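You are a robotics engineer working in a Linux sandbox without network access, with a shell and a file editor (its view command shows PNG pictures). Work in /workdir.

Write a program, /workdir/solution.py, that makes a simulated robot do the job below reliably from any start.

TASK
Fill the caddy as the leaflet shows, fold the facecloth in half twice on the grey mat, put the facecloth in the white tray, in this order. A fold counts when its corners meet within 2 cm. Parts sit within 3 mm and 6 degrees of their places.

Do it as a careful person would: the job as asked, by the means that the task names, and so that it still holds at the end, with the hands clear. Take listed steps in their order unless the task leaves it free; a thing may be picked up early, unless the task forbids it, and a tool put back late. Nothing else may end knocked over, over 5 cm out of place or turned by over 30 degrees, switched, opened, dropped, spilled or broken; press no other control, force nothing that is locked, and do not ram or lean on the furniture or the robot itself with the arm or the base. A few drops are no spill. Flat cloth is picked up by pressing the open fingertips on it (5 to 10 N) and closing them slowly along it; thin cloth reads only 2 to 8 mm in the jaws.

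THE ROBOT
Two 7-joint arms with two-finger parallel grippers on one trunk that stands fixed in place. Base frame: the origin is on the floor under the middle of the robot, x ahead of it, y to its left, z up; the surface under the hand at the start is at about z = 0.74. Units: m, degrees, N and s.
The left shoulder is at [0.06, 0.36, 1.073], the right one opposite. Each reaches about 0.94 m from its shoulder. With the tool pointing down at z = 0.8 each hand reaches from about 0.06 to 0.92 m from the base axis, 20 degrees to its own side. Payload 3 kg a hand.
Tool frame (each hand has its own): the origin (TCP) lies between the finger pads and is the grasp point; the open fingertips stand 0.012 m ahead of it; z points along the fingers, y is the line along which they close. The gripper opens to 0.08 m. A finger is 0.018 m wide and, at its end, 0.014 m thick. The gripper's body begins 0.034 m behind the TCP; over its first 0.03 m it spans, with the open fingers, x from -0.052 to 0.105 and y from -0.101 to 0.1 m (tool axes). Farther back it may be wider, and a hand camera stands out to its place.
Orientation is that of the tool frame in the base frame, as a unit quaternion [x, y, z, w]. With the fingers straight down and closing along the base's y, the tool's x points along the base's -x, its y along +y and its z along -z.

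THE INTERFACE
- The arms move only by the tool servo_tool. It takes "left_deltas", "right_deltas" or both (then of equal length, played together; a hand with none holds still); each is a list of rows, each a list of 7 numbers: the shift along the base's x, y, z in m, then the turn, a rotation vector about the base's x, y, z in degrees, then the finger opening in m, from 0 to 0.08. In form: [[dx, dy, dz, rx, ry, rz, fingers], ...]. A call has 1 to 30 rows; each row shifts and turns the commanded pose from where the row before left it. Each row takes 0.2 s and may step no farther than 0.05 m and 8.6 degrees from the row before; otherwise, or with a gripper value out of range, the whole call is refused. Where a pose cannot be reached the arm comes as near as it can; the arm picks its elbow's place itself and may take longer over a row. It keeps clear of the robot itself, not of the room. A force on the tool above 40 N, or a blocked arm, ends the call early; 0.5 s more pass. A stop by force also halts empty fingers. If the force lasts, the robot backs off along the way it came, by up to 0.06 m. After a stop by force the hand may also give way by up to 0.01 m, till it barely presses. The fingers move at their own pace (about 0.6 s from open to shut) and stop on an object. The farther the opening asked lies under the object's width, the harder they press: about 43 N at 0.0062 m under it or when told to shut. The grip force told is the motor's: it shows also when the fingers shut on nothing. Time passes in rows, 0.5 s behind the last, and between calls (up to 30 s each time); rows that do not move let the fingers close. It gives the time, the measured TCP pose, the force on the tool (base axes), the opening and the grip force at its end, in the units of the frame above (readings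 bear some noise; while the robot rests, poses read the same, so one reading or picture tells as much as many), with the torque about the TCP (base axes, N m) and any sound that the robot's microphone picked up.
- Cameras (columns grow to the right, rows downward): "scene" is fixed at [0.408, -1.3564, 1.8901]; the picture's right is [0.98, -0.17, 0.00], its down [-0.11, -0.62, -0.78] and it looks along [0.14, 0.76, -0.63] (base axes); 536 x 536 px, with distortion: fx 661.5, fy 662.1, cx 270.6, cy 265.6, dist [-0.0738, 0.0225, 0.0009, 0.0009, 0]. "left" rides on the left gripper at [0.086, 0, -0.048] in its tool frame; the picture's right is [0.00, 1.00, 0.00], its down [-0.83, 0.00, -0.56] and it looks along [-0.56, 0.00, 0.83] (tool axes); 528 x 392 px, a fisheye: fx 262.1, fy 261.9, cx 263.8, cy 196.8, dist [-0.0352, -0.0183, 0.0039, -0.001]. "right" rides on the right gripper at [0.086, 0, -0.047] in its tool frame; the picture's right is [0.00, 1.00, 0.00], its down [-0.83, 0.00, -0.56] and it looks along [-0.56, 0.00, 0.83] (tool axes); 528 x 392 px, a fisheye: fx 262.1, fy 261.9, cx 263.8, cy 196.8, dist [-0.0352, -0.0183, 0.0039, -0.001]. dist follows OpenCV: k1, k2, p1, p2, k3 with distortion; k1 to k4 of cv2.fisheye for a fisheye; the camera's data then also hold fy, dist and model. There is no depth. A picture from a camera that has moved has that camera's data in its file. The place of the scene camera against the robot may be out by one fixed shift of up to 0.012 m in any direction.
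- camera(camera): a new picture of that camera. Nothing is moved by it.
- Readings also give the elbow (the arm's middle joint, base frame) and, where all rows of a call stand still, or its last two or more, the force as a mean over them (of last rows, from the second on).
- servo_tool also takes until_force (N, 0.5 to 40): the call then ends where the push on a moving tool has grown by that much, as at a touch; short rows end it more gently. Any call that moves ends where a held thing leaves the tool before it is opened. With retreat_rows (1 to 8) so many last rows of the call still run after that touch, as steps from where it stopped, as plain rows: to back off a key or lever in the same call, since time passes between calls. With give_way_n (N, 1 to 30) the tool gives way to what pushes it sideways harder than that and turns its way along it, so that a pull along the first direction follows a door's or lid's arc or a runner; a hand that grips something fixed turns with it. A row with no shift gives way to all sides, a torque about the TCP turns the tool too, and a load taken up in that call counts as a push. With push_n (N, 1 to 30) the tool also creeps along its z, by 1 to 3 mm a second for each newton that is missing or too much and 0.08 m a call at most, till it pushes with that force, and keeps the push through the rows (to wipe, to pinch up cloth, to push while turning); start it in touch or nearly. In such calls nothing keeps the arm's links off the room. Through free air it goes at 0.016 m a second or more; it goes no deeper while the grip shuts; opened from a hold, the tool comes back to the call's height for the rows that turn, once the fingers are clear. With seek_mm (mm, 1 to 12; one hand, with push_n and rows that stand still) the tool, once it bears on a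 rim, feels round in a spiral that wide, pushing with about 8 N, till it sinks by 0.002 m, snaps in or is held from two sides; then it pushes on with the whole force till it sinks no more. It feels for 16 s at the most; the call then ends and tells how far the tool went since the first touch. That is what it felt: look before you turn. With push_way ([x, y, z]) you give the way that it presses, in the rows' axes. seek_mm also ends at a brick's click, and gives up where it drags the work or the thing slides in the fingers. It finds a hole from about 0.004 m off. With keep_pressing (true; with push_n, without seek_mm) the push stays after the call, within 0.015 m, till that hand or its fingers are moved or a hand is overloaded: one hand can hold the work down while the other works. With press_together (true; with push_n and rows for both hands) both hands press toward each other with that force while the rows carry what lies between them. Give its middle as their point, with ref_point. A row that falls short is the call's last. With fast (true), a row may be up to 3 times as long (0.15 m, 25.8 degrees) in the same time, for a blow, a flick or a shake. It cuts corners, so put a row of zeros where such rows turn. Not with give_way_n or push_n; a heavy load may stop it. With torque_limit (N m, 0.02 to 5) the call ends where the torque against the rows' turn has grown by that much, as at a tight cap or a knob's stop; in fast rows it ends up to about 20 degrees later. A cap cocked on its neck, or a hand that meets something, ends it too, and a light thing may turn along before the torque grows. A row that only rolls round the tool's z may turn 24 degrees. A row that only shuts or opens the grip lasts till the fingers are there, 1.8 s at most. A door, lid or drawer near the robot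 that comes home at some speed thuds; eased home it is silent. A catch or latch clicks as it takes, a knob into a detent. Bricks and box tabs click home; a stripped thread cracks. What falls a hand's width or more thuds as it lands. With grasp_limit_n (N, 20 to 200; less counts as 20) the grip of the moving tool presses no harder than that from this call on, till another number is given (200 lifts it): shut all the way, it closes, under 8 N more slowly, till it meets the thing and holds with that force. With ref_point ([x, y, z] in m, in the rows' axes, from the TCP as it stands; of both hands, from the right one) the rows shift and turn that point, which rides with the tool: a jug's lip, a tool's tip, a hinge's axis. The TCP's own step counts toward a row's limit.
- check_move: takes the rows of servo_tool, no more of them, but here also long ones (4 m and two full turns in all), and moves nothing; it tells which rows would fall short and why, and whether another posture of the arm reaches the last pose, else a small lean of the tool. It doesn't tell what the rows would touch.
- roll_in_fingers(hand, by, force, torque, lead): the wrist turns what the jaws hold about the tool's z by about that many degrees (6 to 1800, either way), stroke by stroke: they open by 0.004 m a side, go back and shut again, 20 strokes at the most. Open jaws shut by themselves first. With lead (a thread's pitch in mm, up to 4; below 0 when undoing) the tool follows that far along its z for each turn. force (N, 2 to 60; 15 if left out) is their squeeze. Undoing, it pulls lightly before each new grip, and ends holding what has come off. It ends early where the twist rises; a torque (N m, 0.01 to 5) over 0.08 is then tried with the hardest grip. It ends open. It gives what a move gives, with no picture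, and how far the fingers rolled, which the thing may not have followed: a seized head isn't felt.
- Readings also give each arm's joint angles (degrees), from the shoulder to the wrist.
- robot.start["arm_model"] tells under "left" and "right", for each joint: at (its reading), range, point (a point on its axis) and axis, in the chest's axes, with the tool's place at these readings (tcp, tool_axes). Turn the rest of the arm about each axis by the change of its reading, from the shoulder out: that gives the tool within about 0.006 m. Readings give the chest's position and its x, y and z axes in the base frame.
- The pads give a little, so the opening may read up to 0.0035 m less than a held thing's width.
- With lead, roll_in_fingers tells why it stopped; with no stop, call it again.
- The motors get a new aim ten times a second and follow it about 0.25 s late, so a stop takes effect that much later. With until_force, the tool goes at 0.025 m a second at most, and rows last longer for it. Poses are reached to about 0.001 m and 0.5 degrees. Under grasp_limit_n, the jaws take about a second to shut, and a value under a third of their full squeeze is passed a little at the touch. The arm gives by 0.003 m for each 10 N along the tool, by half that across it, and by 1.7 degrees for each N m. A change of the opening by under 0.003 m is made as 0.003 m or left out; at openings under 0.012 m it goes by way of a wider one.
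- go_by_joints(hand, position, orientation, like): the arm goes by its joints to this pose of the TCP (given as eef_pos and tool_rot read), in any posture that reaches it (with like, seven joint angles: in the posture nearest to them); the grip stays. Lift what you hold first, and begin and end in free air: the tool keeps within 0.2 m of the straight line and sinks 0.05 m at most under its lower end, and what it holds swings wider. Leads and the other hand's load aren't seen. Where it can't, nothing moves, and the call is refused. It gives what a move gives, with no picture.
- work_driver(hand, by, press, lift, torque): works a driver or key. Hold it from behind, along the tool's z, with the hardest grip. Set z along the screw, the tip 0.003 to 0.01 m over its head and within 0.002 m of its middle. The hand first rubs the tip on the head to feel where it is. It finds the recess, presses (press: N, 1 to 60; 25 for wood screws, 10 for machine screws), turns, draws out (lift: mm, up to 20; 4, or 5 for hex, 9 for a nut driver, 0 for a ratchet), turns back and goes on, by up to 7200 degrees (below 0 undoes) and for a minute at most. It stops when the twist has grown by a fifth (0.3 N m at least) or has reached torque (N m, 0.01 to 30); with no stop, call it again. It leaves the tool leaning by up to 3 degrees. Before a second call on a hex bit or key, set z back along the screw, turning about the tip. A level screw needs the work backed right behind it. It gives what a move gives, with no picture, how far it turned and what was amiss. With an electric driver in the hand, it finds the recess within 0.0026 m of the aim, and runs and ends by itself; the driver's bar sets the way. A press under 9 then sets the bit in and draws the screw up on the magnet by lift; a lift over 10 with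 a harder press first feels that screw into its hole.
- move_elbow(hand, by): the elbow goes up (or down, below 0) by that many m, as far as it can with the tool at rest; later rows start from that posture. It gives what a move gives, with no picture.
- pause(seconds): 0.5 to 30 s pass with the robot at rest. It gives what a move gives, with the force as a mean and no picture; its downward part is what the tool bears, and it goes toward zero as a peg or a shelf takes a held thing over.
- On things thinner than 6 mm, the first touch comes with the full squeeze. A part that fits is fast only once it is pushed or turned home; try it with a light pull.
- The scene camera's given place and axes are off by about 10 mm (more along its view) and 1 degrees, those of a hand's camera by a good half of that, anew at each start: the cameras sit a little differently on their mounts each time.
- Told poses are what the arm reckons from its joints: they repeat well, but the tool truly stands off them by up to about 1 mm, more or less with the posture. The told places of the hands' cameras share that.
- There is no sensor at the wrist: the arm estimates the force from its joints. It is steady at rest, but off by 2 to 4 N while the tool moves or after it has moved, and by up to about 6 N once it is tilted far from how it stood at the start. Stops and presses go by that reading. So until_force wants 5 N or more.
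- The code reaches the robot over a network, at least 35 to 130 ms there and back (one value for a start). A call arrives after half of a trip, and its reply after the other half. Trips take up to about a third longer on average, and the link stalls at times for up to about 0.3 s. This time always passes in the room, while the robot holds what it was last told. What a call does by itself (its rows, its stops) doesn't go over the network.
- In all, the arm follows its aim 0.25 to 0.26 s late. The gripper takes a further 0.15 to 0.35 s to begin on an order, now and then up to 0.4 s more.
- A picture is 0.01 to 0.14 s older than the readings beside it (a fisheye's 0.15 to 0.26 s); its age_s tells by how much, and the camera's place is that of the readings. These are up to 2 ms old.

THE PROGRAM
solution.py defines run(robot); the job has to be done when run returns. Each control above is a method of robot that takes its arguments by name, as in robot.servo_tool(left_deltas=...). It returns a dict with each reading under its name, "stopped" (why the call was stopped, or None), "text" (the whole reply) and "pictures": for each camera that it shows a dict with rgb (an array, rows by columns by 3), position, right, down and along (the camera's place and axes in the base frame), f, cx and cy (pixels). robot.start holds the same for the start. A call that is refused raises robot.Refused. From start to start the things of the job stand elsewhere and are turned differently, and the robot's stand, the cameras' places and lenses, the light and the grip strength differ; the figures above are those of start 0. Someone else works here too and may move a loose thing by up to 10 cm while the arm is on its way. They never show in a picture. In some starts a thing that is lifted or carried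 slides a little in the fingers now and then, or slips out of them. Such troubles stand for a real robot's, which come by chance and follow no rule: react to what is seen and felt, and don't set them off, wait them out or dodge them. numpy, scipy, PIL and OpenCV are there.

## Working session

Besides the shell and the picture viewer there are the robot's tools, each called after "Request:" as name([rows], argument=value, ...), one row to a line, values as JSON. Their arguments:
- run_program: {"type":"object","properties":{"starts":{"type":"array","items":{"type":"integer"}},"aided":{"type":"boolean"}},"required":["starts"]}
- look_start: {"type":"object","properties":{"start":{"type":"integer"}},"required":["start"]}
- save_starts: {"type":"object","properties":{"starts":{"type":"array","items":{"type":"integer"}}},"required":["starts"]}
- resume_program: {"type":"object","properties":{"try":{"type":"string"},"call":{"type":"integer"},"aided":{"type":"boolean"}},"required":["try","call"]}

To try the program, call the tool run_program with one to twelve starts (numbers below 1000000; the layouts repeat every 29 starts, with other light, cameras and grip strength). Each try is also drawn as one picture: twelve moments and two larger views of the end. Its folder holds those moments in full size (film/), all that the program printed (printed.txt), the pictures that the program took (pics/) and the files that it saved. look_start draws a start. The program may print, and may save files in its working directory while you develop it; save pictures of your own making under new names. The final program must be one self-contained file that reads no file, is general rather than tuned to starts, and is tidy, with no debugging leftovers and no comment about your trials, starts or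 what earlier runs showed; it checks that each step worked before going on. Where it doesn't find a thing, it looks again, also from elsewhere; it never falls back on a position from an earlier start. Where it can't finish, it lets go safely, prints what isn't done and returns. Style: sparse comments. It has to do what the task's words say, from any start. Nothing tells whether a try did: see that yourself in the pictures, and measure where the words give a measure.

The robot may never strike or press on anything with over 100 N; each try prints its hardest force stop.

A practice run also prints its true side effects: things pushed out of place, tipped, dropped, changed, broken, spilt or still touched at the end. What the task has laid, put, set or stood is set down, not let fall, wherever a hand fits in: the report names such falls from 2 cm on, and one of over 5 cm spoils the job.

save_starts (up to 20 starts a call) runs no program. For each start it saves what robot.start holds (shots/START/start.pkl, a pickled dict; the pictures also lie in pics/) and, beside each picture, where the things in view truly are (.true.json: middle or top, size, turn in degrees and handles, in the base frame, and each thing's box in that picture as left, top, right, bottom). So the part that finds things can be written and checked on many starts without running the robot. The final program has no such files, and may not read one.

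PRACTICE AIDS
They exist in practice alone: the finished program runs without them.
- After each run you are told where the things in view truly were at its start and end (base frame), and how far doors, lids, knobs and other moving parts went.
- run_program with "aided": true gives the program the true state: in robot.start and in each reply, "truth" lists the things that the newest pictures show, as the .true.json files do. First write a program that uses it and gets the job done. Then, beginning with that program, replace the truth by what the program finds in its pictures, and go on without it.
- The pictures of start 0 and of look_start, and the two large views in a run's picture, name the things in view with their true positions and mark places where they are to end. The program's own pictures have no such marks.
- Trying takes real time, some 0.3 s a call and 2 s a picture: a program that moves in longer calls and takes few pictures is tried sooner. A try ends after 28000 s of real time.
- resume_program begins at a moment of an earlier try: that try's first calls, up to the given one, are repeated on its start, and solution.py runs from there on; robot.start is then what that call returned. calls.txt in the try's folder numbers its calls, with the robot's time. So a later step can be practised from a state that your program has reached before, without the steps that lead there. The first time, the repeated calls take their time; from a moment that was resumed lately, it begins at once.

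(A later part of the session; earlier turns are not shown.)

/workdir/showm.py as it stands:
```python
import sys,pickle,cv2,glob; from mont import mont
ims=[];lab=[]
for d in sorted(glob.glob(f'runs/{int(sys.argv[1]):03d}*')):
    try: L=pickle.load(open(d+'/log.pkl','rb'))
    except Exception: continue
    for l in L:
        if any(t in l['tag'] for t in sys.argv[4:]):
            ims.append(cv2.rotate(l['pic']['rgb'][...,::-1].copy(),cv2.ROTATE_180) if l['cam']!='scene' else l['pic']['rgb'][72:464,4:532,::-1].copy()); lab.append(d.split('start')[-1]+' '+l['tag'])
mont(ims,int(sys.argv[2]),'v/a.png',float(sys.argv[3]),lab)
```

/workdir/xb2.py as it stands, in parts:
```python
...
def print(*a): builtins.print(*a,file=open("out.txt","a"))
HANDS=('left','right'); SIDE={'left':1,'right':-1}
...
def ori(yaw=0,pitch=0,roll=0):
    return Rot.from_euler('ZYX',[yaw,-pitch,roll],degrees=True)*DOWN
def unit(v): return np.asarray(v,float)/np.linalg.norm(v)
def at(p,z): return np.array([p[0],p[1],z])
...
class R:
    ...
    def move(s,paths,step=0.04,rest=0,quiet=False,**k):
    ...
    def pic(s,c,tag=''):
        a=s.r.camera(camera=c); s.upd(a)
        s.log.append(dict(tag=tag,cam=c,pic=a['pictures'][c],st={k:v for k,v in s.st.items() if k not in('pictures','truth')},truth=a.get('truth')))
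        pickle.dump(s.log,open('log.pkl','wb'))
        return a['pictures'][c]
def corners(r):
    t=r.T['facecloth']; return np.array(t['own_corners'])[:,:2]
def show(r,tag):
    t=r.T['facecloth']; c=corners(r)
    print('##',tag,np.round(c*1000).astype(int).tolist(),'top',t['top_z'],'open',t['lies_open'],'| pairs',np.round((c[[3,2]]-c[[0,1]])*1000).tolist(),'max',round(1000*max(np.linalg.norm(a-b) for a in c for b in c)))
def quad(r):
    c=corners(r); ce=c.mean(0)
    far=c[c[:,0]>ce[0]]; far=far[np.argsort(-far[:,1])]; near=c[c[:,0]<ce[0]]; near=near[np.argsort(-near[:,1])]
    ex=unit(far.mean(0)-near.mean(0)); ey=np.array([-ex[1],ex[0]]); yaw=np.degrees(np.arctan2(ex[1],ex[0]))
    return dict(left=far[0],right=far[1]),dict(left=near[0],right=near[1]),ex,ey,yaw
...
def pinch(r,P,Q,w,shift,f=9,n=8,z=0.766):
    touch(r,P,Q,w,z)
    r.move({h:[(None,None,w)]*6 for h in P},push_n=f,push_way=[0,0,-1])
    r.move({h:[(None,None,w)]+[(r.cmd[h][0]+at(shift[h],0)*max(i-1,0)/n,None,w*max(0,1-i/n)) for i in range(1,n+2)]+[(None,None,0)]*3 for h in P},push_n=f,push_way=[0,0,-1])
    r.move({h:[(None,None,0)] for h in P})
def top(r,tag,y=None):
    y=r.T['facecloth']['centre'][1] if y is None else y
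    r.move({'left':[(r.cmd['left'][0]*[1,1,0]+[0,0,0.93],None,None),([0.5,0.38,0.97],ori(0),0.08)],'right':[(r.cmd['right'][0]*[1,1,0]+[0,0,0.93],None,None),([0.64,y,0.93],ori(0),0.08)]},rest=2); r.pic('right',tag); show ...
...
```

View /workdir/v/a.png

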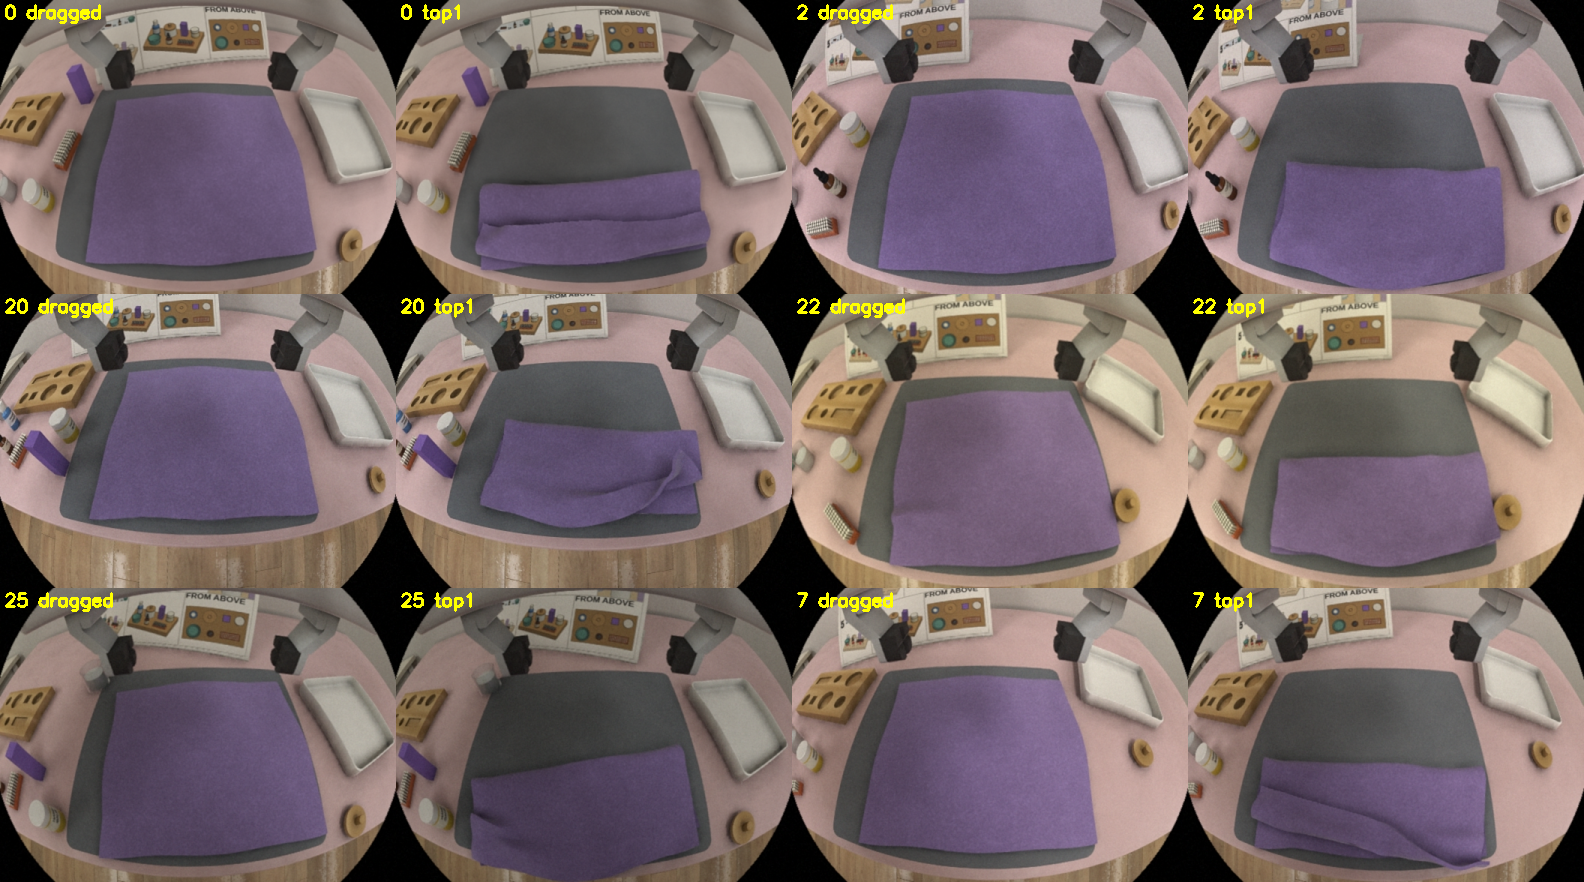

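```bash
cd /workdir; python3 showm.py 13 4 0.75 down open; grep -h -A3 "## pinched" runs/013_*/out.txt | grep -v "##" | cut -c1-200
```

```text
29.8  l [0.581 0.029 0.771] e[-2.6  0.  -3.9] F[-0.2, -2.6, 6.1] op0.004 g43.4 r [ 0.592 -0.21   0.771] e[-1.7  0.6 -2.5] F[0.5, 2.5, 6.8] op0.0 g33.4 
33.1  l [0.581 0.029 0.771] e[-2.3 -0.4 -1.9] F[0.5, 1.1, -0.1] op0.0349 g0.0 r [ 0.592 -0.21   0.771] e[-1.7  1.2 -1.1] F[-1.4, -0.9, 0.9] op0.0349 g0.0 
34.8  l [0.557 0.05  0.773] e[-1.2  1.7 -5.1] F[0.2, -0.5, -0.8] op0.0349 g0.3 r [ 0.57  -0.23   0.774] e[-0.6 -2.1 -5.5] F[-1.2, 0.3, 0.7] op0.0349 g0.2 
--
28.6  l [0.578 0.079 0.771] e[-2.1 -0.  -4.8] F[-0.6, -3.0, 1.3] op0.0059 g5.3 r [ 0.585 -0.158  0.771] e[-2.8  2.  -4.8] F[2.8, 4.2, 4.2] op0.0031 g35.8 
31.5  l [0.576 0.079 0.766] e[ 0.2  1.6 -0.4] F[-0.3, 0.1, 0.7] op0.035 g0.0 r [ 0.582 -0.156  0.766] e[0.3 0.7 1.7] F[0.3, -0.2, 0.8] op0.0353 g0.1 
33.2  l [0.576 0.081 0.826] e[ 0.2 -0.5  0.3] F[0.3, 0.6, 0.0] op0.035 g0.0 r [ 0.582 -0.155  0.828] e[-0.3 -2.2 -3.9] F[1.5, -0.5, -2.6] op0.0353 g0.0 
--
29.3  l [0.634 0.127 0.771] e[-2.3 -1.1 -6.4] F[1.2, -3.6, 3.5] op0.0059 g6.3 r [ 0.64  -0.106  0.771] e[-2.2  1.9 -3.9] F[-1.1, 4.7, 6.1] op0.0032 g37.4 
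32.8  l [0.632 0.126 0.764] e[-0.3 -0.9  1.2] F[0.7, 1.3, 0.9] op0.0347 g0.0 r [ 0.64  -0.106  0.771] e[-2.1  2.3 -2.5] F[-0.7, -2.1, -0.4] op0.0351 g0.0 
34.5  l [0.631 0.125 0.826] e[ 0.2  2.5 -2.9] F[-0.2, -1.3, -3.0] op0.0348 g0.0 r [ 0.638 -0.104  0.828] e[-0.7 -2.9 -4.7] F[0.4, -1.7, -1.6] op0.0352 g0.1 
--
29.2  l [0.588 0.027 0.771] e[-3.6 -1.1 -5. ] F[-1.2, -2.2, 3.3] op0.0049 g25.4 r [ 0.597 -0.197  0.771] e[-1.6 -0.5 -3.4] F[-2.6, 1.8, 6.3] op0.0046 g24.7 
36.7  l [0.584 0.026 0.766] e[ 0.2  1.6 -0.8] F[-1.9, -0.1, 1.8] op0.0348 g0.0 r [ 0.597 -0.197  0.771] e[-1.4 -0.2 -2. ] F[0.0, -0.7, -1.0] op0.0354 g0.1 
38.2  l [0.585 0.027 0.825] e[ 0.5  0.5 -0.7] F[-1.3, -0.8, 0.0] op0.0348 g0.2 r [ 0.596 -0.197  0.829] e[-1.1 -1.7 -5.4] F[0.3, -1.7, -1.7] op0.0354 g0.1 
--
29.7  l [ 0.586 -0.024  0.771] e[-1.9 -0.7 -4. ] F[0.3, -1.9, 3.8] op0.0064 g7.8 r [ 0.597 -0.247  0.771] e[-2.4 -0.4 -5.3] F[0.3, 0.3, 3.4] op0.0068 g3.6 
32.7  l [ 0.584 -0.024  0.767] e[ 0.1  1.1 -1.4] F[-0.9, -0.1, 2.6] op0.0352 g0.0 r [ 0.595 -0.247  0.766] e[0.3 0.1 0.5] F[-0.8, -1.4, -1.4] op0.0348 g0.0 
34.7  l [0.554 0.003 0.77 ] e[ 0.1  0.5 -0.2] F[0.0, -0.2, 0.2] op0.0354 g0.2 r [ 0.569 -0.277  0.77 ] e[-0.7  0.4 -1.8] F[-0.3, -0.8, -0.8] op0.0348 g0.1 
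--
30.5  l [ 0.583 -0.072  0.771] e[-3.8 -4.3 -3.1] F[0.5, -8.2, 6.0] op0.0039 g40.6 r [ 0.594 -0.307  0.771] e[-1.3  4.  -0.8] F[-0.5, 8.0, 11.6] op0.0039 g41.7 
34.1  l [ 0.583 -0.072  0.771] e[-4.4 -7.2 -0.1] F[-1.3, 0.9, 2.4] op0.0348 g0.1 r [ 0.594 -0.307  0.771] e[-0.8  7.3  2.8] F[-2.5, -0.1, 0.9] op0.0348 g0.0 
35.7  l [ 0.557 -0.059  0.775] e[ 2.   6.7 -6.1] F[1.3, -0.4, 0.4] op0.0351 g0.7 r [ 0.572 -0.321  0.778] e[-1.6 -6.2 -7.6] F[0.7, 0.8, 1.4] op0.0348 g0.4 
```

View /workdir/v/a.png

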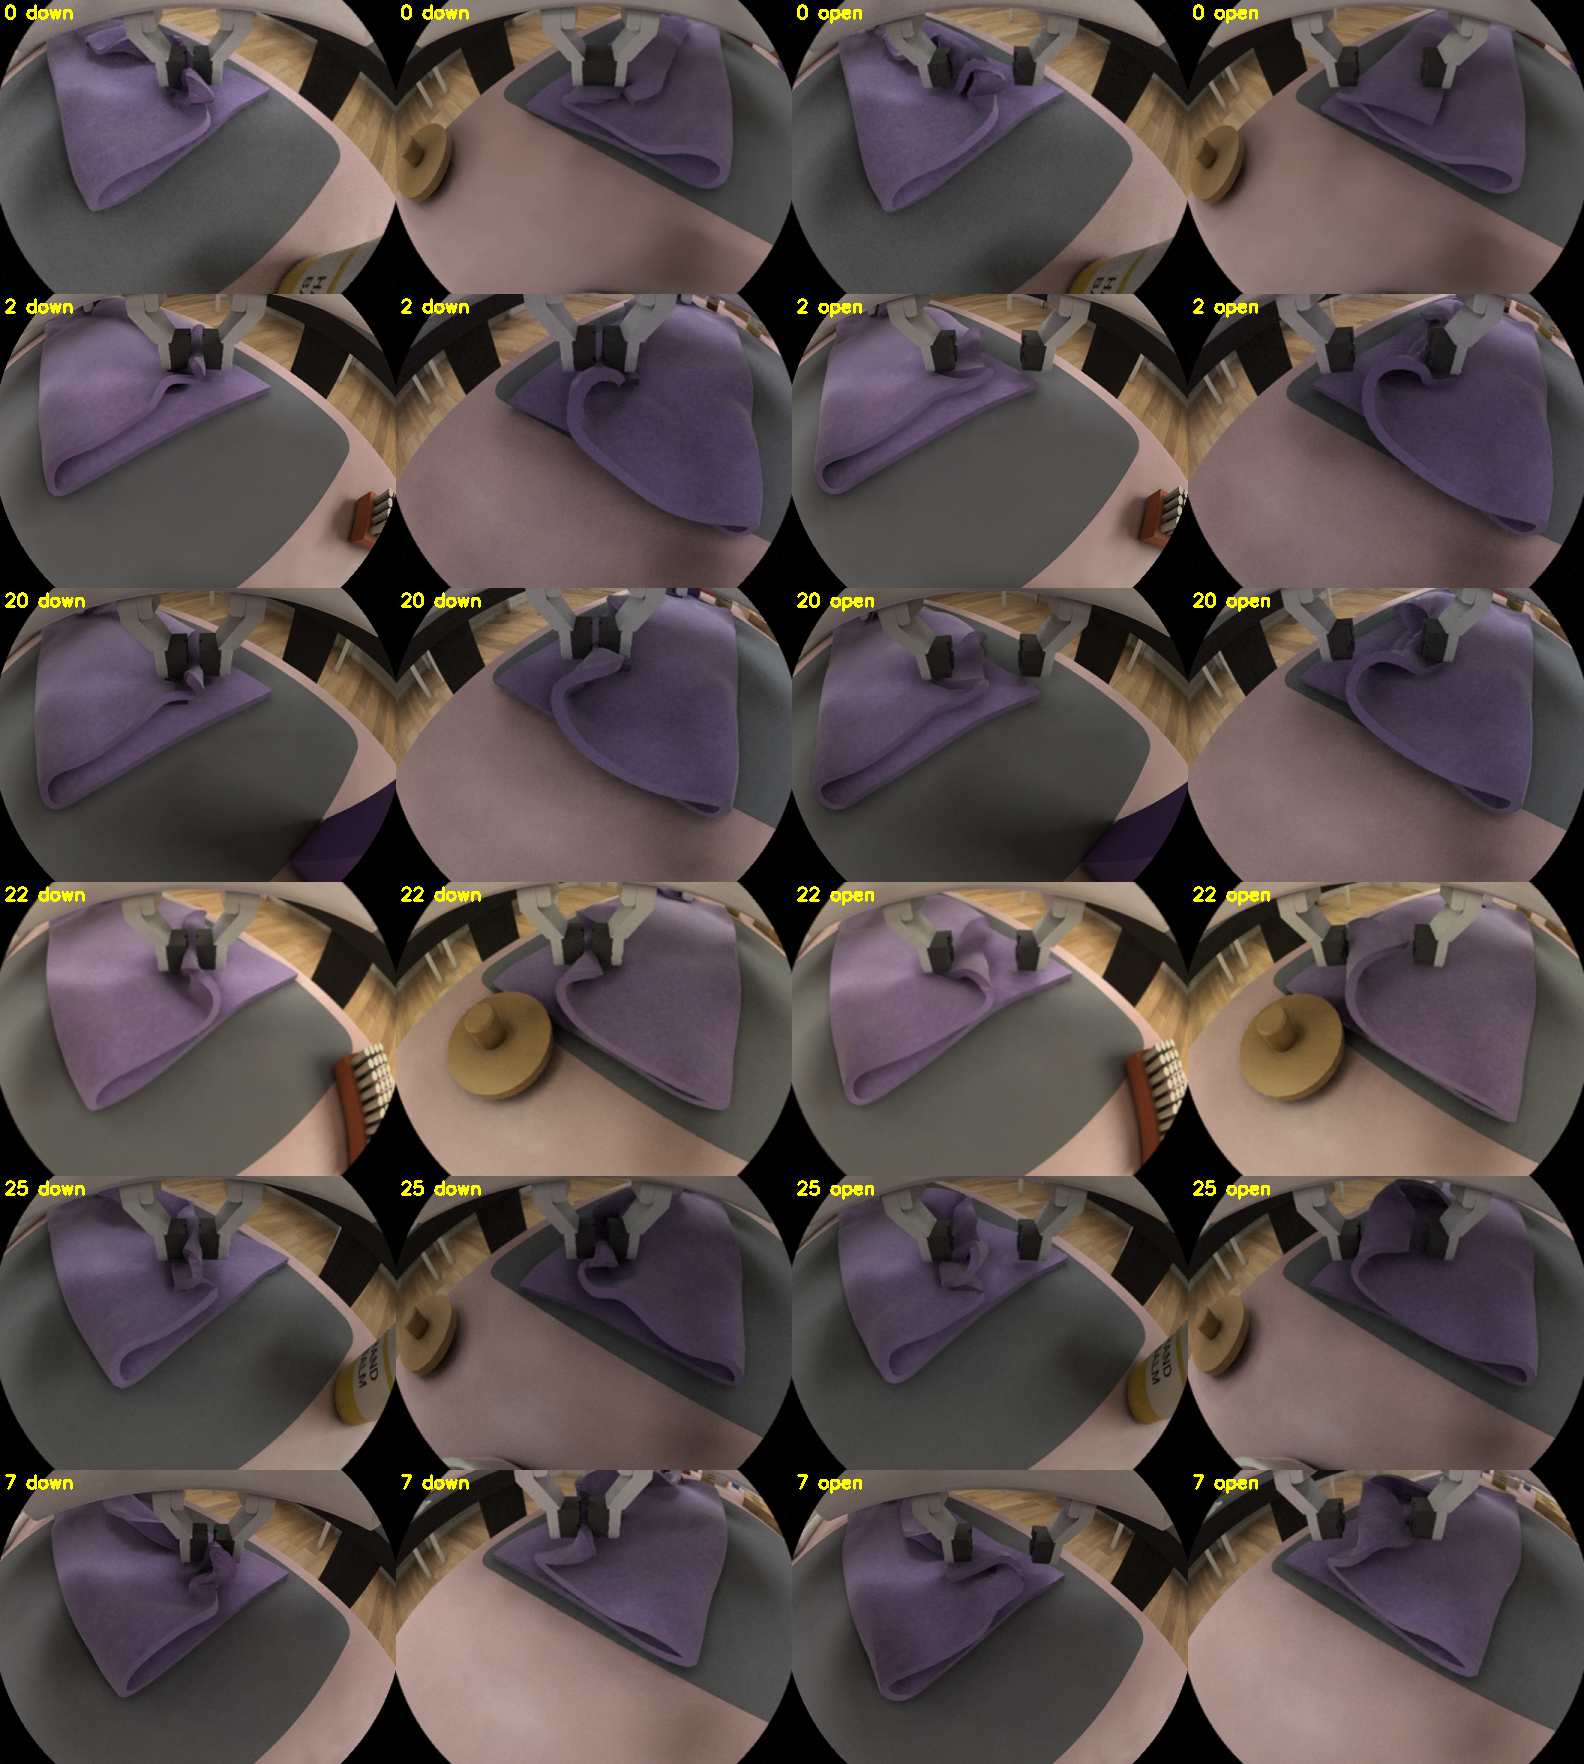

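```bash
cd /workdir; python3 - <<'E'
import pickle,numpy as np
from scipy.spatial.transform import Rotation as Rot
d=pickle.load(open('shots/0/start.pkl','rb'))
for h in ('left','right'):
    print(h); 
    m=d['arm_model'][h]
    print(m)
print([k for k in d])
L=pickle.load(open('runs/013_start7/log.pkl','rb'))
for l in L:
    for h in ('left','right'):
        q=Rot.from_quat(l['st'][h+'_tool_rot']); x=-q.apply([1,0,0])
        print(l['tag'],h,l['st'][h+'_eef_pos'],round(np.degrees(np.arctan2(x[1],x[0]))),l['st'][h+'_joint angles'])
E
```

```text
left
{'at': [0.48, -9.21, 0.61, 131.9, 0.11, 57.34, 1.01], 'range': [[-164.0, 164.0], [-99.0, 99.0], [-164.0, 164.0], [6.0, 174.0], [-164.0, 164.0], [-33.0, 179.0], [-209.0, 119.0]], 'point': [[0.06, 0.36, 0.0], [0.06, 0.36, 0.0], [0.0094, 0.3604, 0.3119], [0.0909, 0.3589, 0.3251], [0.4585, 0.3522, 0.1872], [0.4585, 0.3522, 0.1872], [0.5465, 0.3506, 0.0801]], 'axis': [[0.0, 0.0, -1.0], [0.0084, 1.0, 0.0], [0.16, -0.0013, -0.9871], [0.0189, 0.9998, 0.0017], [-0.8415, 0.015, 0.5401], [0.0179, 0.9998, 0.0001], [0.0005, -0.0001, 1.0]], 'slides': [False, False, False, False, False, False, False], 'tcp': [0.5464, 0.3506, -0.0199], 'tool_axes': [[-1.0, 0.0002, 0.0005], [0.0002, 1.0, 0.0001], [-0.0005, 0.0001, -1.0]]}
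right
{'at': [9.09, 5.72, 5.9, 120.0, -0.74, 54.29, 15.34], 'range': [[-164.0, 164.0], [-99.0, 99.0], [-164.0, 164.0], [6.0, 174.0], [-164.0, 164.0], [-33.0, 179.0], [-209.0, 119.0]], 'point': [[0.06, -0.36, 0.0], [0.06, -0.36, 0.0], [0.0911, -0.355, 0.3144], [0.1704, -0.3337, 0.3063], [0.5178, -0.2392, 0.1493], [0.5178, -0.2392, 0.1493], [0.6027, -0.2159, 0.0423]], 'axis': [[0.0, 0.0, 1.0], [-0.158, 0.9874, 0.0], [0.0984, 0.0157, 0.995], [-0.2582, 0.966, 0.0102], [0.7831, 0.2155, -0.5833], [-0.2655, 0.9641, -0.0003], [0.0005, -0.0002, -1.0]], 'slides': [False, False, False, False, False, False, False], 'tcp': [0.6027, -0.2159, -0.0577], 'tool_axes': [[-1.0, -0.0009, -0.0005], [-0.0009, 1.0, -0.0002], [0.0005, -0.0002, -1.0]]}
['stopped', 'text', 'time', 'left_eef_pos', 'left_tool_rot', 'left_contact_force', 'left_ft_torque', 'left_opening', 'left_grip_force', 'left_joint angles', 'left_elbow', 'right_eef_pos', 'right_tool_rot', 'right_contact_force', 'right_ft_torque', 'right_opening', 'right_grip_force', 'right_joint angles', 'right_elbow', 'chest position', 'chest axes', 'pictures', 'arm_model']
dragged left [0.4986, 0.3818, 0.9655] 0 [-0.8, -9.1, -2.0, 146.1, -0.6, 43.7, -2.5]
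dragged right [0.6384, -0.2022, 0.9273] 0 [12.4, 19.0, 2.9, 115.5, -1.3, 45.8, 15.9]
pinched left [0.7729, -0.0785, 0.7572] -44 [25.0, 73.4, 10.6, 54.6, -7.1, 31.6, -12.6]
pinched right [0.7839, -0.2972, 0.7553] 46 [0.0, 57.1, 6.4, 78.4, -7.7, 44.8, -36.7]
pinched left [0.7729, -0.0785, 0.7572] -44 [25.0, 73.4, 10.6, 54.6, -7.1, 31.6, -12.6]
pinched right [0.7839, -0.2972, 0.7553] 46 [0.0, 57.1, 6.4, 78.4, -7.7, 44.8, -36.7]
down left [0.5795, -0.0767, 0.7678] -128 [19.2, 51.0, 23.6, 93.3, -27.9, 41.5, -72.3]
down right [0.5922, -0.3033, 0.7701] 123 [-15.7, 32.3, 18.9, 127.5, -24.8, 23.5, -99.3]
down left [0.5795, -0.0767, 0.7678] -128 [19.2, 51.0, 23.6, 93.3, -27.9, 41.5, -72.3]
down right [0.5922, -0.3033, 0.7701] 123 [-15.7, 32.3, 18.9, 127.5, -24.8, 23.5, -99.3]
open left [0.5789, -0.0796, 0.7708] -128 [19.1, 50.7, 23.9, 93.7, -27.8, 40.9, -72.1]
open right [0.5927, -0.3, 0.7737] 123 [-16.0, 31.9, 19.5, 127.7, -24.4, 23.5, -99.4]
open left [0.5789, -0.0796, 0.7708] -128 [19.1, 50.7, 23.9, 93.7, -27.8, 40.9, -72.1]
open right [0.5927, -0.3, 0.7737] 123 [-16.0, 31.9, 19.5, 127.7, -24.4, 23.5, -99.4]
top1 left [0.4999, 0.3797, 0.9708] 0 [-13.1, -9.9, 10.6, 146.0, 2.8, 44.0, -4.7]
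top1 right [0.6402, -0.1923, 0.9295] 0 [-0.6, 20.2, 17.5, 114.6, -8.1, 46.4, 21.2]
```

```bash
cd /workdir; cat > x2.py <<'E'
def tilt(q,d,a):
    # lean the tool's base end toward horizontal direction d
    return Rot.from_rotvec(np.radians(a)*np.array([-d[1],d[0],0]))*q
def lay(r,END,Q,d,L,tl,zend,k=1.15,tag=''):
    # END: hand -> xy of the grip at the end; d: direction of travel
    hs=list(END); ss=np.linspace(L+0.025,zend-0.752,9)
    def way(h,s): return at(END[h]-d*(s-ss[-1])*k,0.752+s),tilt(Q[h],d,tl*np.clip((L-s)/(L-ss[-1]),0,1)),0
    if r.move({h:[way(h,ss[0])] for h in hs},step=0.015,rest=3): return
    r.pic(hs[-1],tag+'hang')
    if r.move({h:[way(h,s) for s in ss[1:]] for h in hs},step=0.012,rest=2): return
    r.pic(hs[-1],tag+'down')
    r.move({h:[(None,None,0.035)] for h in hs},rest=2)
    r.pic(hs[-1],tag+'open')
    r.move({h:[(r.cmd[h][0]+at(d*0.02,0.06),None,None)] for h in hs},step=0.015)
def fold1m(r,w,ins,tl):
    far,near,ex,ey,yaw=quad(r); m=np.array(r.T['grey mat']['top'][:2])
    P={h:(far[h]+near[h])/2-SIDE[h]*ey*ins for h in HANDS}
    r.move({h:[(at(P[h],0.9),ori(yaw+90*SIDE[h]),w)] for h in P})
    pinch(r,P,{h:ori(yaw+90*SIDE[h]) for h in P},w,{h:[0,0] for h in P})
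    print([r.st[h+'_joint angles'] for h in HANDS])
    r.pic('right','1pinched'); show(r,'pinched')
    if r.move({h:[(at(P[h]-SIDE[h]*ey*0.003,0.90),None,0)] for h in P},step=0.012): return
    half=np.linalg.norm(P['left']-P['right'])/2-0.003
    lay(r,{h:m+[-0.07,SIDE[h]*half] for h in P},{h:ori(90*SIDE[h]) for h in P},np.array([-1.,0]),0.142-w/2,tl,0.772,tag='1')
def fold2m(r,w,tl,f=9):
    c=corners(r); m=np.array(r.T['grey mat']['top'][:2]); ce=np.array(r.T['facecloth']['centre'][:2])
    l=(c[0]+c[3])/2; rr=(c[1]+c[2])/2; ey=unit(l-rr); ex=np.array([ey[1],-ey[0]]); yaw=np.degrees(np.arctan2(ex[1],ex[0]))
    mid=(l+rr)/2; P={'right':mid+ex*((ce-mid)@ex)}; h='right'
    pinch(r,P,{h:ori(yaw)},w,{h:[0,0]},f=f,z=0.772)
    r.pic(h,'2pinched')
    if r.move({h:[(at(P[h],0.91),None,0)]},step=0.012): return
    lay(r,{h:m+[-0.02,-0.09]},{h:ori(0)},np.array([0,-1.]),0.15-w/2,tl,0.780,tag='2')
def run(robot):
    r=R(robot); k=int(round(r.T['manicure caddy']['centre'][1]*1000))
    V={282:(.05,.015,20,.06),163:(.06,.015,20,.07),371:(.05,.02,0,.08),366:(.06,.025,10,.06)}[k]
    print('VAR',V); show(r,'start')
    fold1m(r,*V[:3]); top(r,'top1')
    fold2m(r,V[3],V[2]); top(r,'top2')
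E
cat xb2.py x2.py > solution.py; python3 -c "import solution"
```

```text
(no output)
```

Request:
run_program(starts=[22,7,20,5], aided=true)

```text
start 22: the program ran to its end; ended at 62 s after 33 calls; force stops 0; side effects: none; picture: runs/014_start22/film.png
truly, at the start (base frame, m): manicure caddy middle [0.803, 0.282, 0.752], turned -98.0 degrees; hand mist bottle middle [0.568, 0.454, 0.783], turned 142.0 degrees; cotton pad jar middle [0.655, 0.304, 0.765], turned -156.0 degrees; buffer block middle [0.655, 0.514, 0.782], turned -157.0 degrees; hand balm tub middle [0.666, 0.158, 0.766], turned -46.0 degrees; finger bowl middle [0.646, 0.396, 0.757], turned 168.0 degrees; cuticle oil dropper middle [0.577, 0.355, 0.775], turned -82.0 degrees; scrubbing brush middle [0.562, 0.15, 0.752], turned 62.0 degrees; wooden jar lid middle [0.593, -0.258, 0.753], turned 34.0 degrees; facecloth middle [0.671, -0.061, 0.743], its own corners [[0.518, 0.089, 0.743], [0.531, -0.212, 0.743], [0.815, -0.205, 0.743], [0.801, 0.095, 0.744]], 100% lying open; grey mat top [0.695, -0.06, 0.74], turned -90.0 degrees; tray top [0.832, -0.376, 0.744], turned -127.0 degrees
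truly, at the end (base frame, m): manicure caddy middle [0.803, 0.282, 0.752], turned -98.0 degrees; hand mist bottle middle [0.568, 0.454, 0.783], turned 142.0 degrees; cotton pad jar middle [0.655, 0.304, 0.765], turned -156.0 degrees; buffer block middle [0.655, 0.514, 0.782], turned -157.0 degrees; hand balm tub middle [0.666, 0.158, 0.766], turned -46.0 degrees; finger bowl middle [0.646, 0.396, 0.757], turned 168.0 degrees; cuticle oil dropper middle [0.577, 0.355, 0.775], turned -82.0 degrees; scrubbing brush middle [0.562, 0.15, 0.752], turned 62.0 degrees; wooden jar lid middle [0.593, -0.258, 0.753], turned 34.0 degrees; facecloth middle [0.674, -0.094, 0.754], its own corners [[0.726, -0.005, 0.743], [0.724, -0.021, 0.743], [0.749, -0.039, 0.743], [0.73, -0.008, 0.751]], 28% lying open; grey mat top [0.695, -0.06, 0.74], turned -90.0 degrees; tray top [0.832, -0.376, 0.744], turned -127.0 degrees; white tray middle [0.832, -0.376, 0.755], turned -127.0 degrees; manicure leaflet middle [1.018, 0.112, 0.873], turned -87.0 degrees

start 7: the program ran to its end; ended at 63 s after 33 calls; force stops 0; side effects: none; picture: runs/014_start7/film.png
truly, at the start (base frame, m): manicure caddy middle [0.803, 0.163, 0.752], turned 81.0 degrees; hand mist bottle middle [0.731, 0.386, 0.783], turned -117.0 degrees; cotton pad jar middle [0.666, 0.211, 0.765], turned 91.0 degrees; buffer block middle [0.659, 0.341, 0.782], turned -15.0 degrees; hand balm tub middle [0.634, 0.101, 0.766], turned 119.0 degrees; finger bowl middle [0.569, 0.308, 0.757], turned 112.0 degrees; cuticle oil dropper middle [0.639, 0.275, 0.775], turned -141.0 degrees; scrubbing brush middle [0.569, 0.164, 0.752], turned -78.0 degrees; wooden jar lid middle [0.664, -0.465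, 0.753], turned 122.0 degrees; facecloth middle [0.719, -0.202, 0.743], its own corners [[0.572, -0.046, 0.743], [0.573, -0.347, 0.743], [0.856, -0.352, 0.743], [0.856, -0.051, 0.744]], 100% lying open; grey mat top [0.695, -0.16, 0.74], turned -90.0 degrees; tray top [0.84, -0.488, 0.744], turned -106.0 degrees
truly, at the end (base frame, m): manicure caddy middle [0.803, 0.163, 0.752], turned 81.0 degrees; hand mist bottle middle [0.731, 0.386, 0.783], turned -117.0 degrees; cotton pad jar middle [0.666, 0.211, 0.765], turned 91.0 degrees; buffer block middle [0.659, 0.341, 0.782], turned -15.0 degrees; hand balm tub middle [0.634, 0.101, 0.766], turned 119.0 degrees; finger bowl middle [0.569, 0.308, 0.757], turned 112.0 degrees; cuticle oil dropper middle [0.639, 0.275, 0.775], turned -141.0 degrees; scrubbing brush middle [0.569, 0.164, 0.752], turned -78.0 degrees; wooden jar lid middle [0.664, -0.465, 0.753], turned 122.0 degrees; facecloth middle [0.675, -0.208, 0.754], its own corners [[0.731, -0.122, 0.743], [0.73, -0.14, 0.743], [0.751, -0.157, 0.746], [0.737, -0.125, 0.753]], 27% lying open; grey mat top [0.695, -0.16, 0.74], turned -90.0 degrees; tray top [0.84, -0.488, 0.744], turned -106.0 degrees; white tray middle [0.84, -0.488, 0.755], turned -106.0 degrees

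start 20: the program ran to its end; ended at 59 s after 33 calls; force stops 0; side effects: none; picture: runs/014_start20/film.png
truly, at the start (base frame, m): manicure caddy middle [0.846, 0.371, 0.752], turned 89.0 degrees; hand mist bottle middle [0.745, 0.457, 0.783], turned -81.0 degrees; cotton pad jar middle [0.789, 0.578, 0.765], turned 2.0 degrees; buffer block middle [0.651, 0.233, 0.782], turned -4.0 degrees; hand balm tub middle [0.715, 0.239, 0.766], turned -69.0 degrees; finger bowl middle [0.62, 0.525, 0.757], turned 3.0 degrees; cuticle oil dropper middle [0.676, 0.429, 0.775], turned 143.0 degrees; scrubbing brush middle [0.673, 0.369, 0.752], turned 167.0 degrees; wooden jar lid middle [0.614, -0.297, 0.753], turned -117.0 degrees; facecloth middle [0.769, 0.021, 0.743], its own corners [[0.63, 0.184, 0.743], [0.615, -0.117, 0.743], [0.898, -0.136, 0.743], [0.913, 0.164, 0.744]], 100% lying open; grey mat top [0.745, 0.04, 0.74], turned -90.0 degrees; tray top [0.787, -0.31, 0.744], turned -93.0 degrees
truly, at the end (base frame, m): manicure caddy middle [0.846, 0.371, 0.752], turned 89.0 degrees; hand mist bottle middle [0.745, 0.457, 0.783], turned -81.0 degrees; cotton pad jar middle [0.789, 0.578, 0.765], turned 2.0 degrees; buffer block middle [0.651, 0.233, 0.782], turned -4.0 degrees; hand balm tub middle [0.715, 0.239, 0.766], turned -69.0 degrees; finger bowl middle [0.62, 0.525, 0.757], turned 3.0 degrees; cuticle oil dropper middle [0.676, 0.429, 0.775], turned 143.0 degrees; scrubbing brush middle [0.673, 0.369, 0.752], turned 167.0 degrees; wooden jar lid middle [0.614, -0.297, 0.753], turned -117.0 degrees; facecloth middle [0.723, -0.015, 0.753], its own corners [[0.773, 0.079, 0.743], [0.775, 0.05, 0.743], [0.794, 0.036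, 0.743], [0.785, 0.072, 0.744]], 31% lying open; grey mat top [0.745, 0.04, 0.74], turned -90.0 degrees; tray top [0.787, -0.31, 0.744], turned -93.0 degrees; white tray middle [0.787, -0.31, 0.755], turned -93.0 degrees

start 5: the program ran to its end; ended at 62 s after 33 calls; force stops 0; side effects: none; picture: runs/014_start5/film.png
truly, at the start (base frame, m): manicure caddy middle [0.818, 0.366, 0.752], turned -85.0 degrees; hand mist bottle middle [0.643, 0.298, 0.783], turned 116.0 degrees; cotton pad jar middle [0.635, 0.431, 0.765], turned -77.0 degrees; buffer block middle [0.594, 0.527, 0.782], turned -106.0 degrees; hand balm tub middle [0.557, 0.369, 0.766], turned -144.0 degrees; finger bowl middle [0.58, 0.612, 0.757], turned 117.0 degrees; cuticle oil dropper middle [0.561, 0.285, 0.775], turned 55.0 degrees; scrubbing brush middle [0.808, 0.573, 0.752], turned -81.0 degrees; wooden jar lid middle [0.584, -0.189, 0.753], turned -175.0 degrees; facecloth middle [0.741, 0.045, 0.743], its own corners [[0.599, 0.205, 0.743], [0.59, -0.096, 0.743], [0.873, -0.11, 0.743], [0.882, 0.191, 0.744]], 100% lying open; grey mat top [0.695, 0.04, 0.74], turned -90.0 degrees; tray top [0.77, -0.32, 0.744], turned -68.0 degrees; white tray middle [0.77, -0.32, 0.755], turned -68.0 degrees
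truly, at the end (base frame, m): manicure caddy middle [0.818, 0.366, 0.752], turned -85.0 degrees; hand mist bottle middle [0.643, 0.298, 0.783], turned 116.0 degrees; cotton pad jar middle [0.635, 0.431, 0.765], turned -77.0 degrees; buffer block middle [0.594, 0.527, 0.782], turned -106.0 degrees; hand balm tub middle [0.557, 0.369, 0.766], turned -144.0 degrees; finger bowl middle [0.58, 0.612, 0.757], turned 117.0 degrees; cuticle oil dropper middle [0.561, 0.285, 0.775], turned 55.0 degrees; scrubbing brush middle [0.808, 0.573, 0.752], turned -81.0 degrees; wooden jar lid middle [0.584, -0.189, 0.753], turned -175.0 degrees; facecloth middle [0.673, 0.003, 0.754], its own corners [[0.723, 0.091, 0.744], [0.724, 0.076, 0.743], [0.752, 0.058, 0.746], [0.727, 0.091, 0.751]], 30% lying open; grey mat top [0.695, 0.04, 0.74], turned -90.0 degrees; tray top [0.77, -0.32, 0.744], turned -68.0 degrees; white tray middle [0.77, -0.32, 0.755], turned -68.0 degrees; manicure leaflet middle [1.028, 0.144, 0.873], turned -87.0 degrees
```

```bash
cd /workdir; grep -hE "^VAR|^## top|stopp|^\[\[" runs/014_*/out.txt | cut -c1-170; cut -c1-170 runs/014_start7/out.txt; python3 showm.py 14 5 0.6 1pinched 1hang 1down 1open top1 2pinched 2hang 2down 2open top2
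```

```text
VAR (0.05, 0.02, 0, 0.08)
[[16.4, 59.6, -0.5, 73.1, 1.0, 47.1, 101.6], [23.9, 60.4, -5.5, 71.8, 6.7, 47.9, 110.6]]
## top1 [[780, 195], [784, -106], [799, -109], [792, 192]] top 0.76 open 0.54 | pairs [[12.0, -3.0], [15.0, -3.0]] max 305
## top2 [[773, 79], [775, 50], [794, 36], [785, 72]] top 0.775 open 0.31 | pairs [[12.0, -7.0], [19.0, -14.0]] max 48
VAR (0.05, 0.015, 20, 0.06)
[[34.8, 47.4, -10.2, 98.0, 12.9, 35.1, 108.9], [15.2, 43.2, 0.0, 105.3, 0.3, 31.3, 103.8]]
## top1 [[742, 93], [739, -209], [754, -212], [748, 88]] top 0.76 open 0.55 | pairs [[6.0, -5.0], [15.0, -3.0]] max 305
## top2 [[726, -5], [724, -21], [749, -39], [730, -8]] top 0.78 open 0.28 | pairs [[4.0, -3.0], [25.0, -18.0]] max 41
VAR (0.06, 0.025, 10, 0.06)
[[17.4, 52.9, -2.3, 85.9, 3.0, 40.7, 100.7], [25.2, 57.6, -3.1, 77.0, 3.7, 45.3, 113.7]]
## top1 [[736, 194], [734, -108], [750, -112], [745, 189]] top 0.76 open 0.56 | pairs [[9.0, -5.0], [16.0, -4.0]] max 306
## top2 [[723, 91], [724, 76], [752, 58], [727, 91]] top 0.777 open 0.3 | pairs [[4.0, 0.0], [28.0, -18.0]] max 44
VAR (0.06, 0.015, 20, 0.07)
15.7  l [ 0.714 -0.064  0.756] e[ 0.9 -0.5  1.3] F[1.0, 0.5, 1.5] op0.0135 g0.3 r [ 0.715 -0.335  0.756] e[1.  0.7 0.6] F[-0.6, -0.5, 3.4] op0.0132 g0.9 stopped in row 7 
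[[37.3, 70.3, -8.0, 53.0, 9.0, 56.9, 118.8], [5.8, 45.7, -3.7, 100.3, 4.9, 33.7, 89.8]]
## top1 [[744, -8], [738, -309], [752, -313], [749, -12]] top 0.759 open 0.55 | pairs [[5.0, -4.0], [14.0, -4.0]] max 305
## top2 [[731, -122], [730, -140], [751, -157], [737, -125]] top 0.784 open 0.27 | pairs [[6.0, -3.0], [21.0, -17.0]] max 40
VAR (0.06, 0.015, 20, 0.07)
## start [[572, -46], [573, -347], [856, -352], [856, -51]] top 0.745 open 1.0 | pairs [[284.0, -5.0], [283.0, -5.0]] max 417
3.1  l [ 0.714 -0.063  0.9  ] e[ 0.2 -0.4  1.1] F[0.7, 1.0, 0.9] op0.06 g0.0 r [ 0.715 -0.335  0.9  ] e[-0.4 -0.1  0.3] F[-1.1, 1.2, 1.9] op0.06 g0.0 
4.7  l [ 0.714 -0.063  0.786] e[-0.   0.5  0.6] F[1.0, 0.8, -0.7] op0.06 g0.0 r [ 0.715 -0.335  0.786] e[-0.5 -0.4 -0.6] F[-1.0, 0.0, 1.9] op0.06 g0.1 
5.9  l [ 0.714 -0.063  0.766] e[ 0.1 -0.1  0.5] F[0.7, -0.4, -0.5] op0.06 g0.1 r [ 0.715 -0.335  0.766] e[-0.2 -0.3 -0.1] F[-1.0, 0.6, 1.9] op0.06 g0.0 
7.7  l [ 0.714 -0.063  0.766] e[  0.3  -0.3 -10.4] F[-0.5, 0.0, 8.4] op0.06 g0.1 r [ 0.715 -0.335  0.766] e[-0.1 -0.4 -9.5] F[-1.0, -1.7, 6.1] op0.06 g0.1 
15.7  l [ 0.714 -0.064  0.756] e[ 0.9 -0.5  1.3] F[1.0, 0.5, 1.5] op0.0135 g0.3 r [ 0.715 -0.335  0.756] e[1.  0.7 0.6] F[-0.6, -0.5, 3.4] op0.0132 g0.9 stopped in row 7 
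21.3  l [ 0.715 -0.064  0.757] e[ 0.3 -0.1 -0.3] F[1.0, 0.4, 2.3] op0.0054 g10.7 r [ 0.716 -0.334  0.757] e[ 0.2  0.  -0.3] F[-0.9, -0.7, 3.6] op0.0042 g42.2 
[[37.3, 70.3, -8.0, 53.0, 9.0, 56.9, 118.8], [5.8, 45.7, -3.7, 100.3, 4.9, 33.7, 89.8]]
## pinched [[597, -47], [597, -348], [835, -352], [833, -51]] top 0.759 open 0.88 | pairs [[236.0, -4.0], [238.0, -4.0]] max 387
24.4  l [ 0.714 -0.066  0.9  ] e[ 0.2 -0.5 -1.9] F[1.5, 0.1, 0.0] op0.0054 g10.4 r [ 0.715 -0.332  0.9  ] e[-0.1 -0.4 -1.5] F[-0.8, 1.0, -0.3] op0.0042 g42.7 
26.6  l [ 0.76  -0.027  0.889] e[0.3 0.3 0.3] F[0.3, 1.0, 1.5] op0.0054 g10.3 r [ 0.76  -0.293  0.889] e[-0.1  0.2  0.2] F[-1.3, -0.4, 1.8] op0.0042 g41.8 
30.9  l [ 0.625 -0.027  0.772] e[0.1 0.2 0.5] F[-1.0, -0.7, 1.6] op0.0051 g10.4 r [ 0.625 -0.293  0.772] e[ 0.3 -0.4 -0.1] F[-0.4, 0.8, 1.8] op0.0042 g41.8 
32.7  l [ 0.625 -0.027  0.772] e[0.1 0.2 0.5] F[-1.1, -0.7, 1.7] op0.0351 g0.0 r [ 0.625 -0.293  0.772] e[ 0.3 -0.4 -0.1] F[-0.4, 0.1, 1.7] op0.0351 g0.0 
34.4  l [ 0.605 -0.027  0.832] e[ 0.5 -0.   0.4] F[-1.5, 1.3, -0.4] op0.0351 g0.1 r [ 0.605 -0.293  0.832] e[ 0.3 -0.7 -0.2] F[-0.2, 0.5, -0.4] op0.0351 g0.1 
38.6  l [0.5  0.38 0.97] e[0.7 0.7 0. ] F[0.8, 0.9, 0.8] op0.0801 g0.0 r [ 0.64  -0.163  0.93 ] e[ 0.  -0.4  0.4] F[-0.1, -0.9, 1.0] op0.0801 g0.0 
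## top1 [[744, -8], [738, -309], [752, -313], [749, -12]] top 0.759 open 0.55 | pairs [[5.0, -4.0], [14.0, -4.0]] max 305
40.3  r [ 0.683 -0.16   0.792] e[ 0.2 -0.4  0.8] F[-1.4, -0.2, 2.2] op0.0699 g0.1 
41.5  r [ 0.683 -0.16   0.772] e[ 0.3 -0.   0.4] F[-0.2, 0.6, 1.5] op0.0699 g0.0 
43.3  r [ 0.683 -0.16   0.772] e[  0.3  -0.3 -10.2] F[-0.4, -0.2, 2.8] op0.0699 g0.1 
47.3  r [ 0.683 -0.16   0.762] e[ 1.1  0.7 -1.8] F[-1.5, 0.0, 9.8] op0.0093 g41.7 
48.1  r [ 0.684 -0.16   0.76 ] e[0.1 0.  0. ] F[-1.4, -0.1, 9.6] op0.0093 g41.7 
51.4  r [ 0.683 -0.16   0.91 ] e[-1.1 -0.2 -4.3] F[0.3, -0.7, -0.1] op0.009 g41.9 
53.2  r [ 0.675 -0.121  0.892] e[-0.7  0.2 -0.6] F[-0.2, -0.1, 0.7] op0.009 g42.5 
57.5  r [ 0.675 -0.25   0.78 ] e[-0.4 -0.1 -0.3] F[-0.8, 0.4, 1.6] op0.009 g41.8 
59.3  r [ 0.675 -0.25   0.78 ] e[-0.4 -0.1 -0.3] F[-0.5, 0.3, 1.5] op0.0351 g0.0 
61.0  r [ 0.675 -0.27   0.84 ] e[-0.9 -0.3 -0.7] F[-0.4, -0.9, 1.2] op0.0351 g0.1 
63.2  l [0.5  0.38 0.97] e[0.3 0.9 0.2] F[-0.3, 1.8, 0.8] op0.0801 g0.1 r [ 0.64  -0.206  0.93 ] e[-0.5 -0.6 -0.3] F[-0.4, 0.8, 0.8] op0.0801 g0.0 
## top2 [[731, -122], [730, -140], [751, -157], [737, -125]] top 0.784 open 0.27 | pairs [[6.0, -3.0], [21.0, -17.0]] max 40
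```

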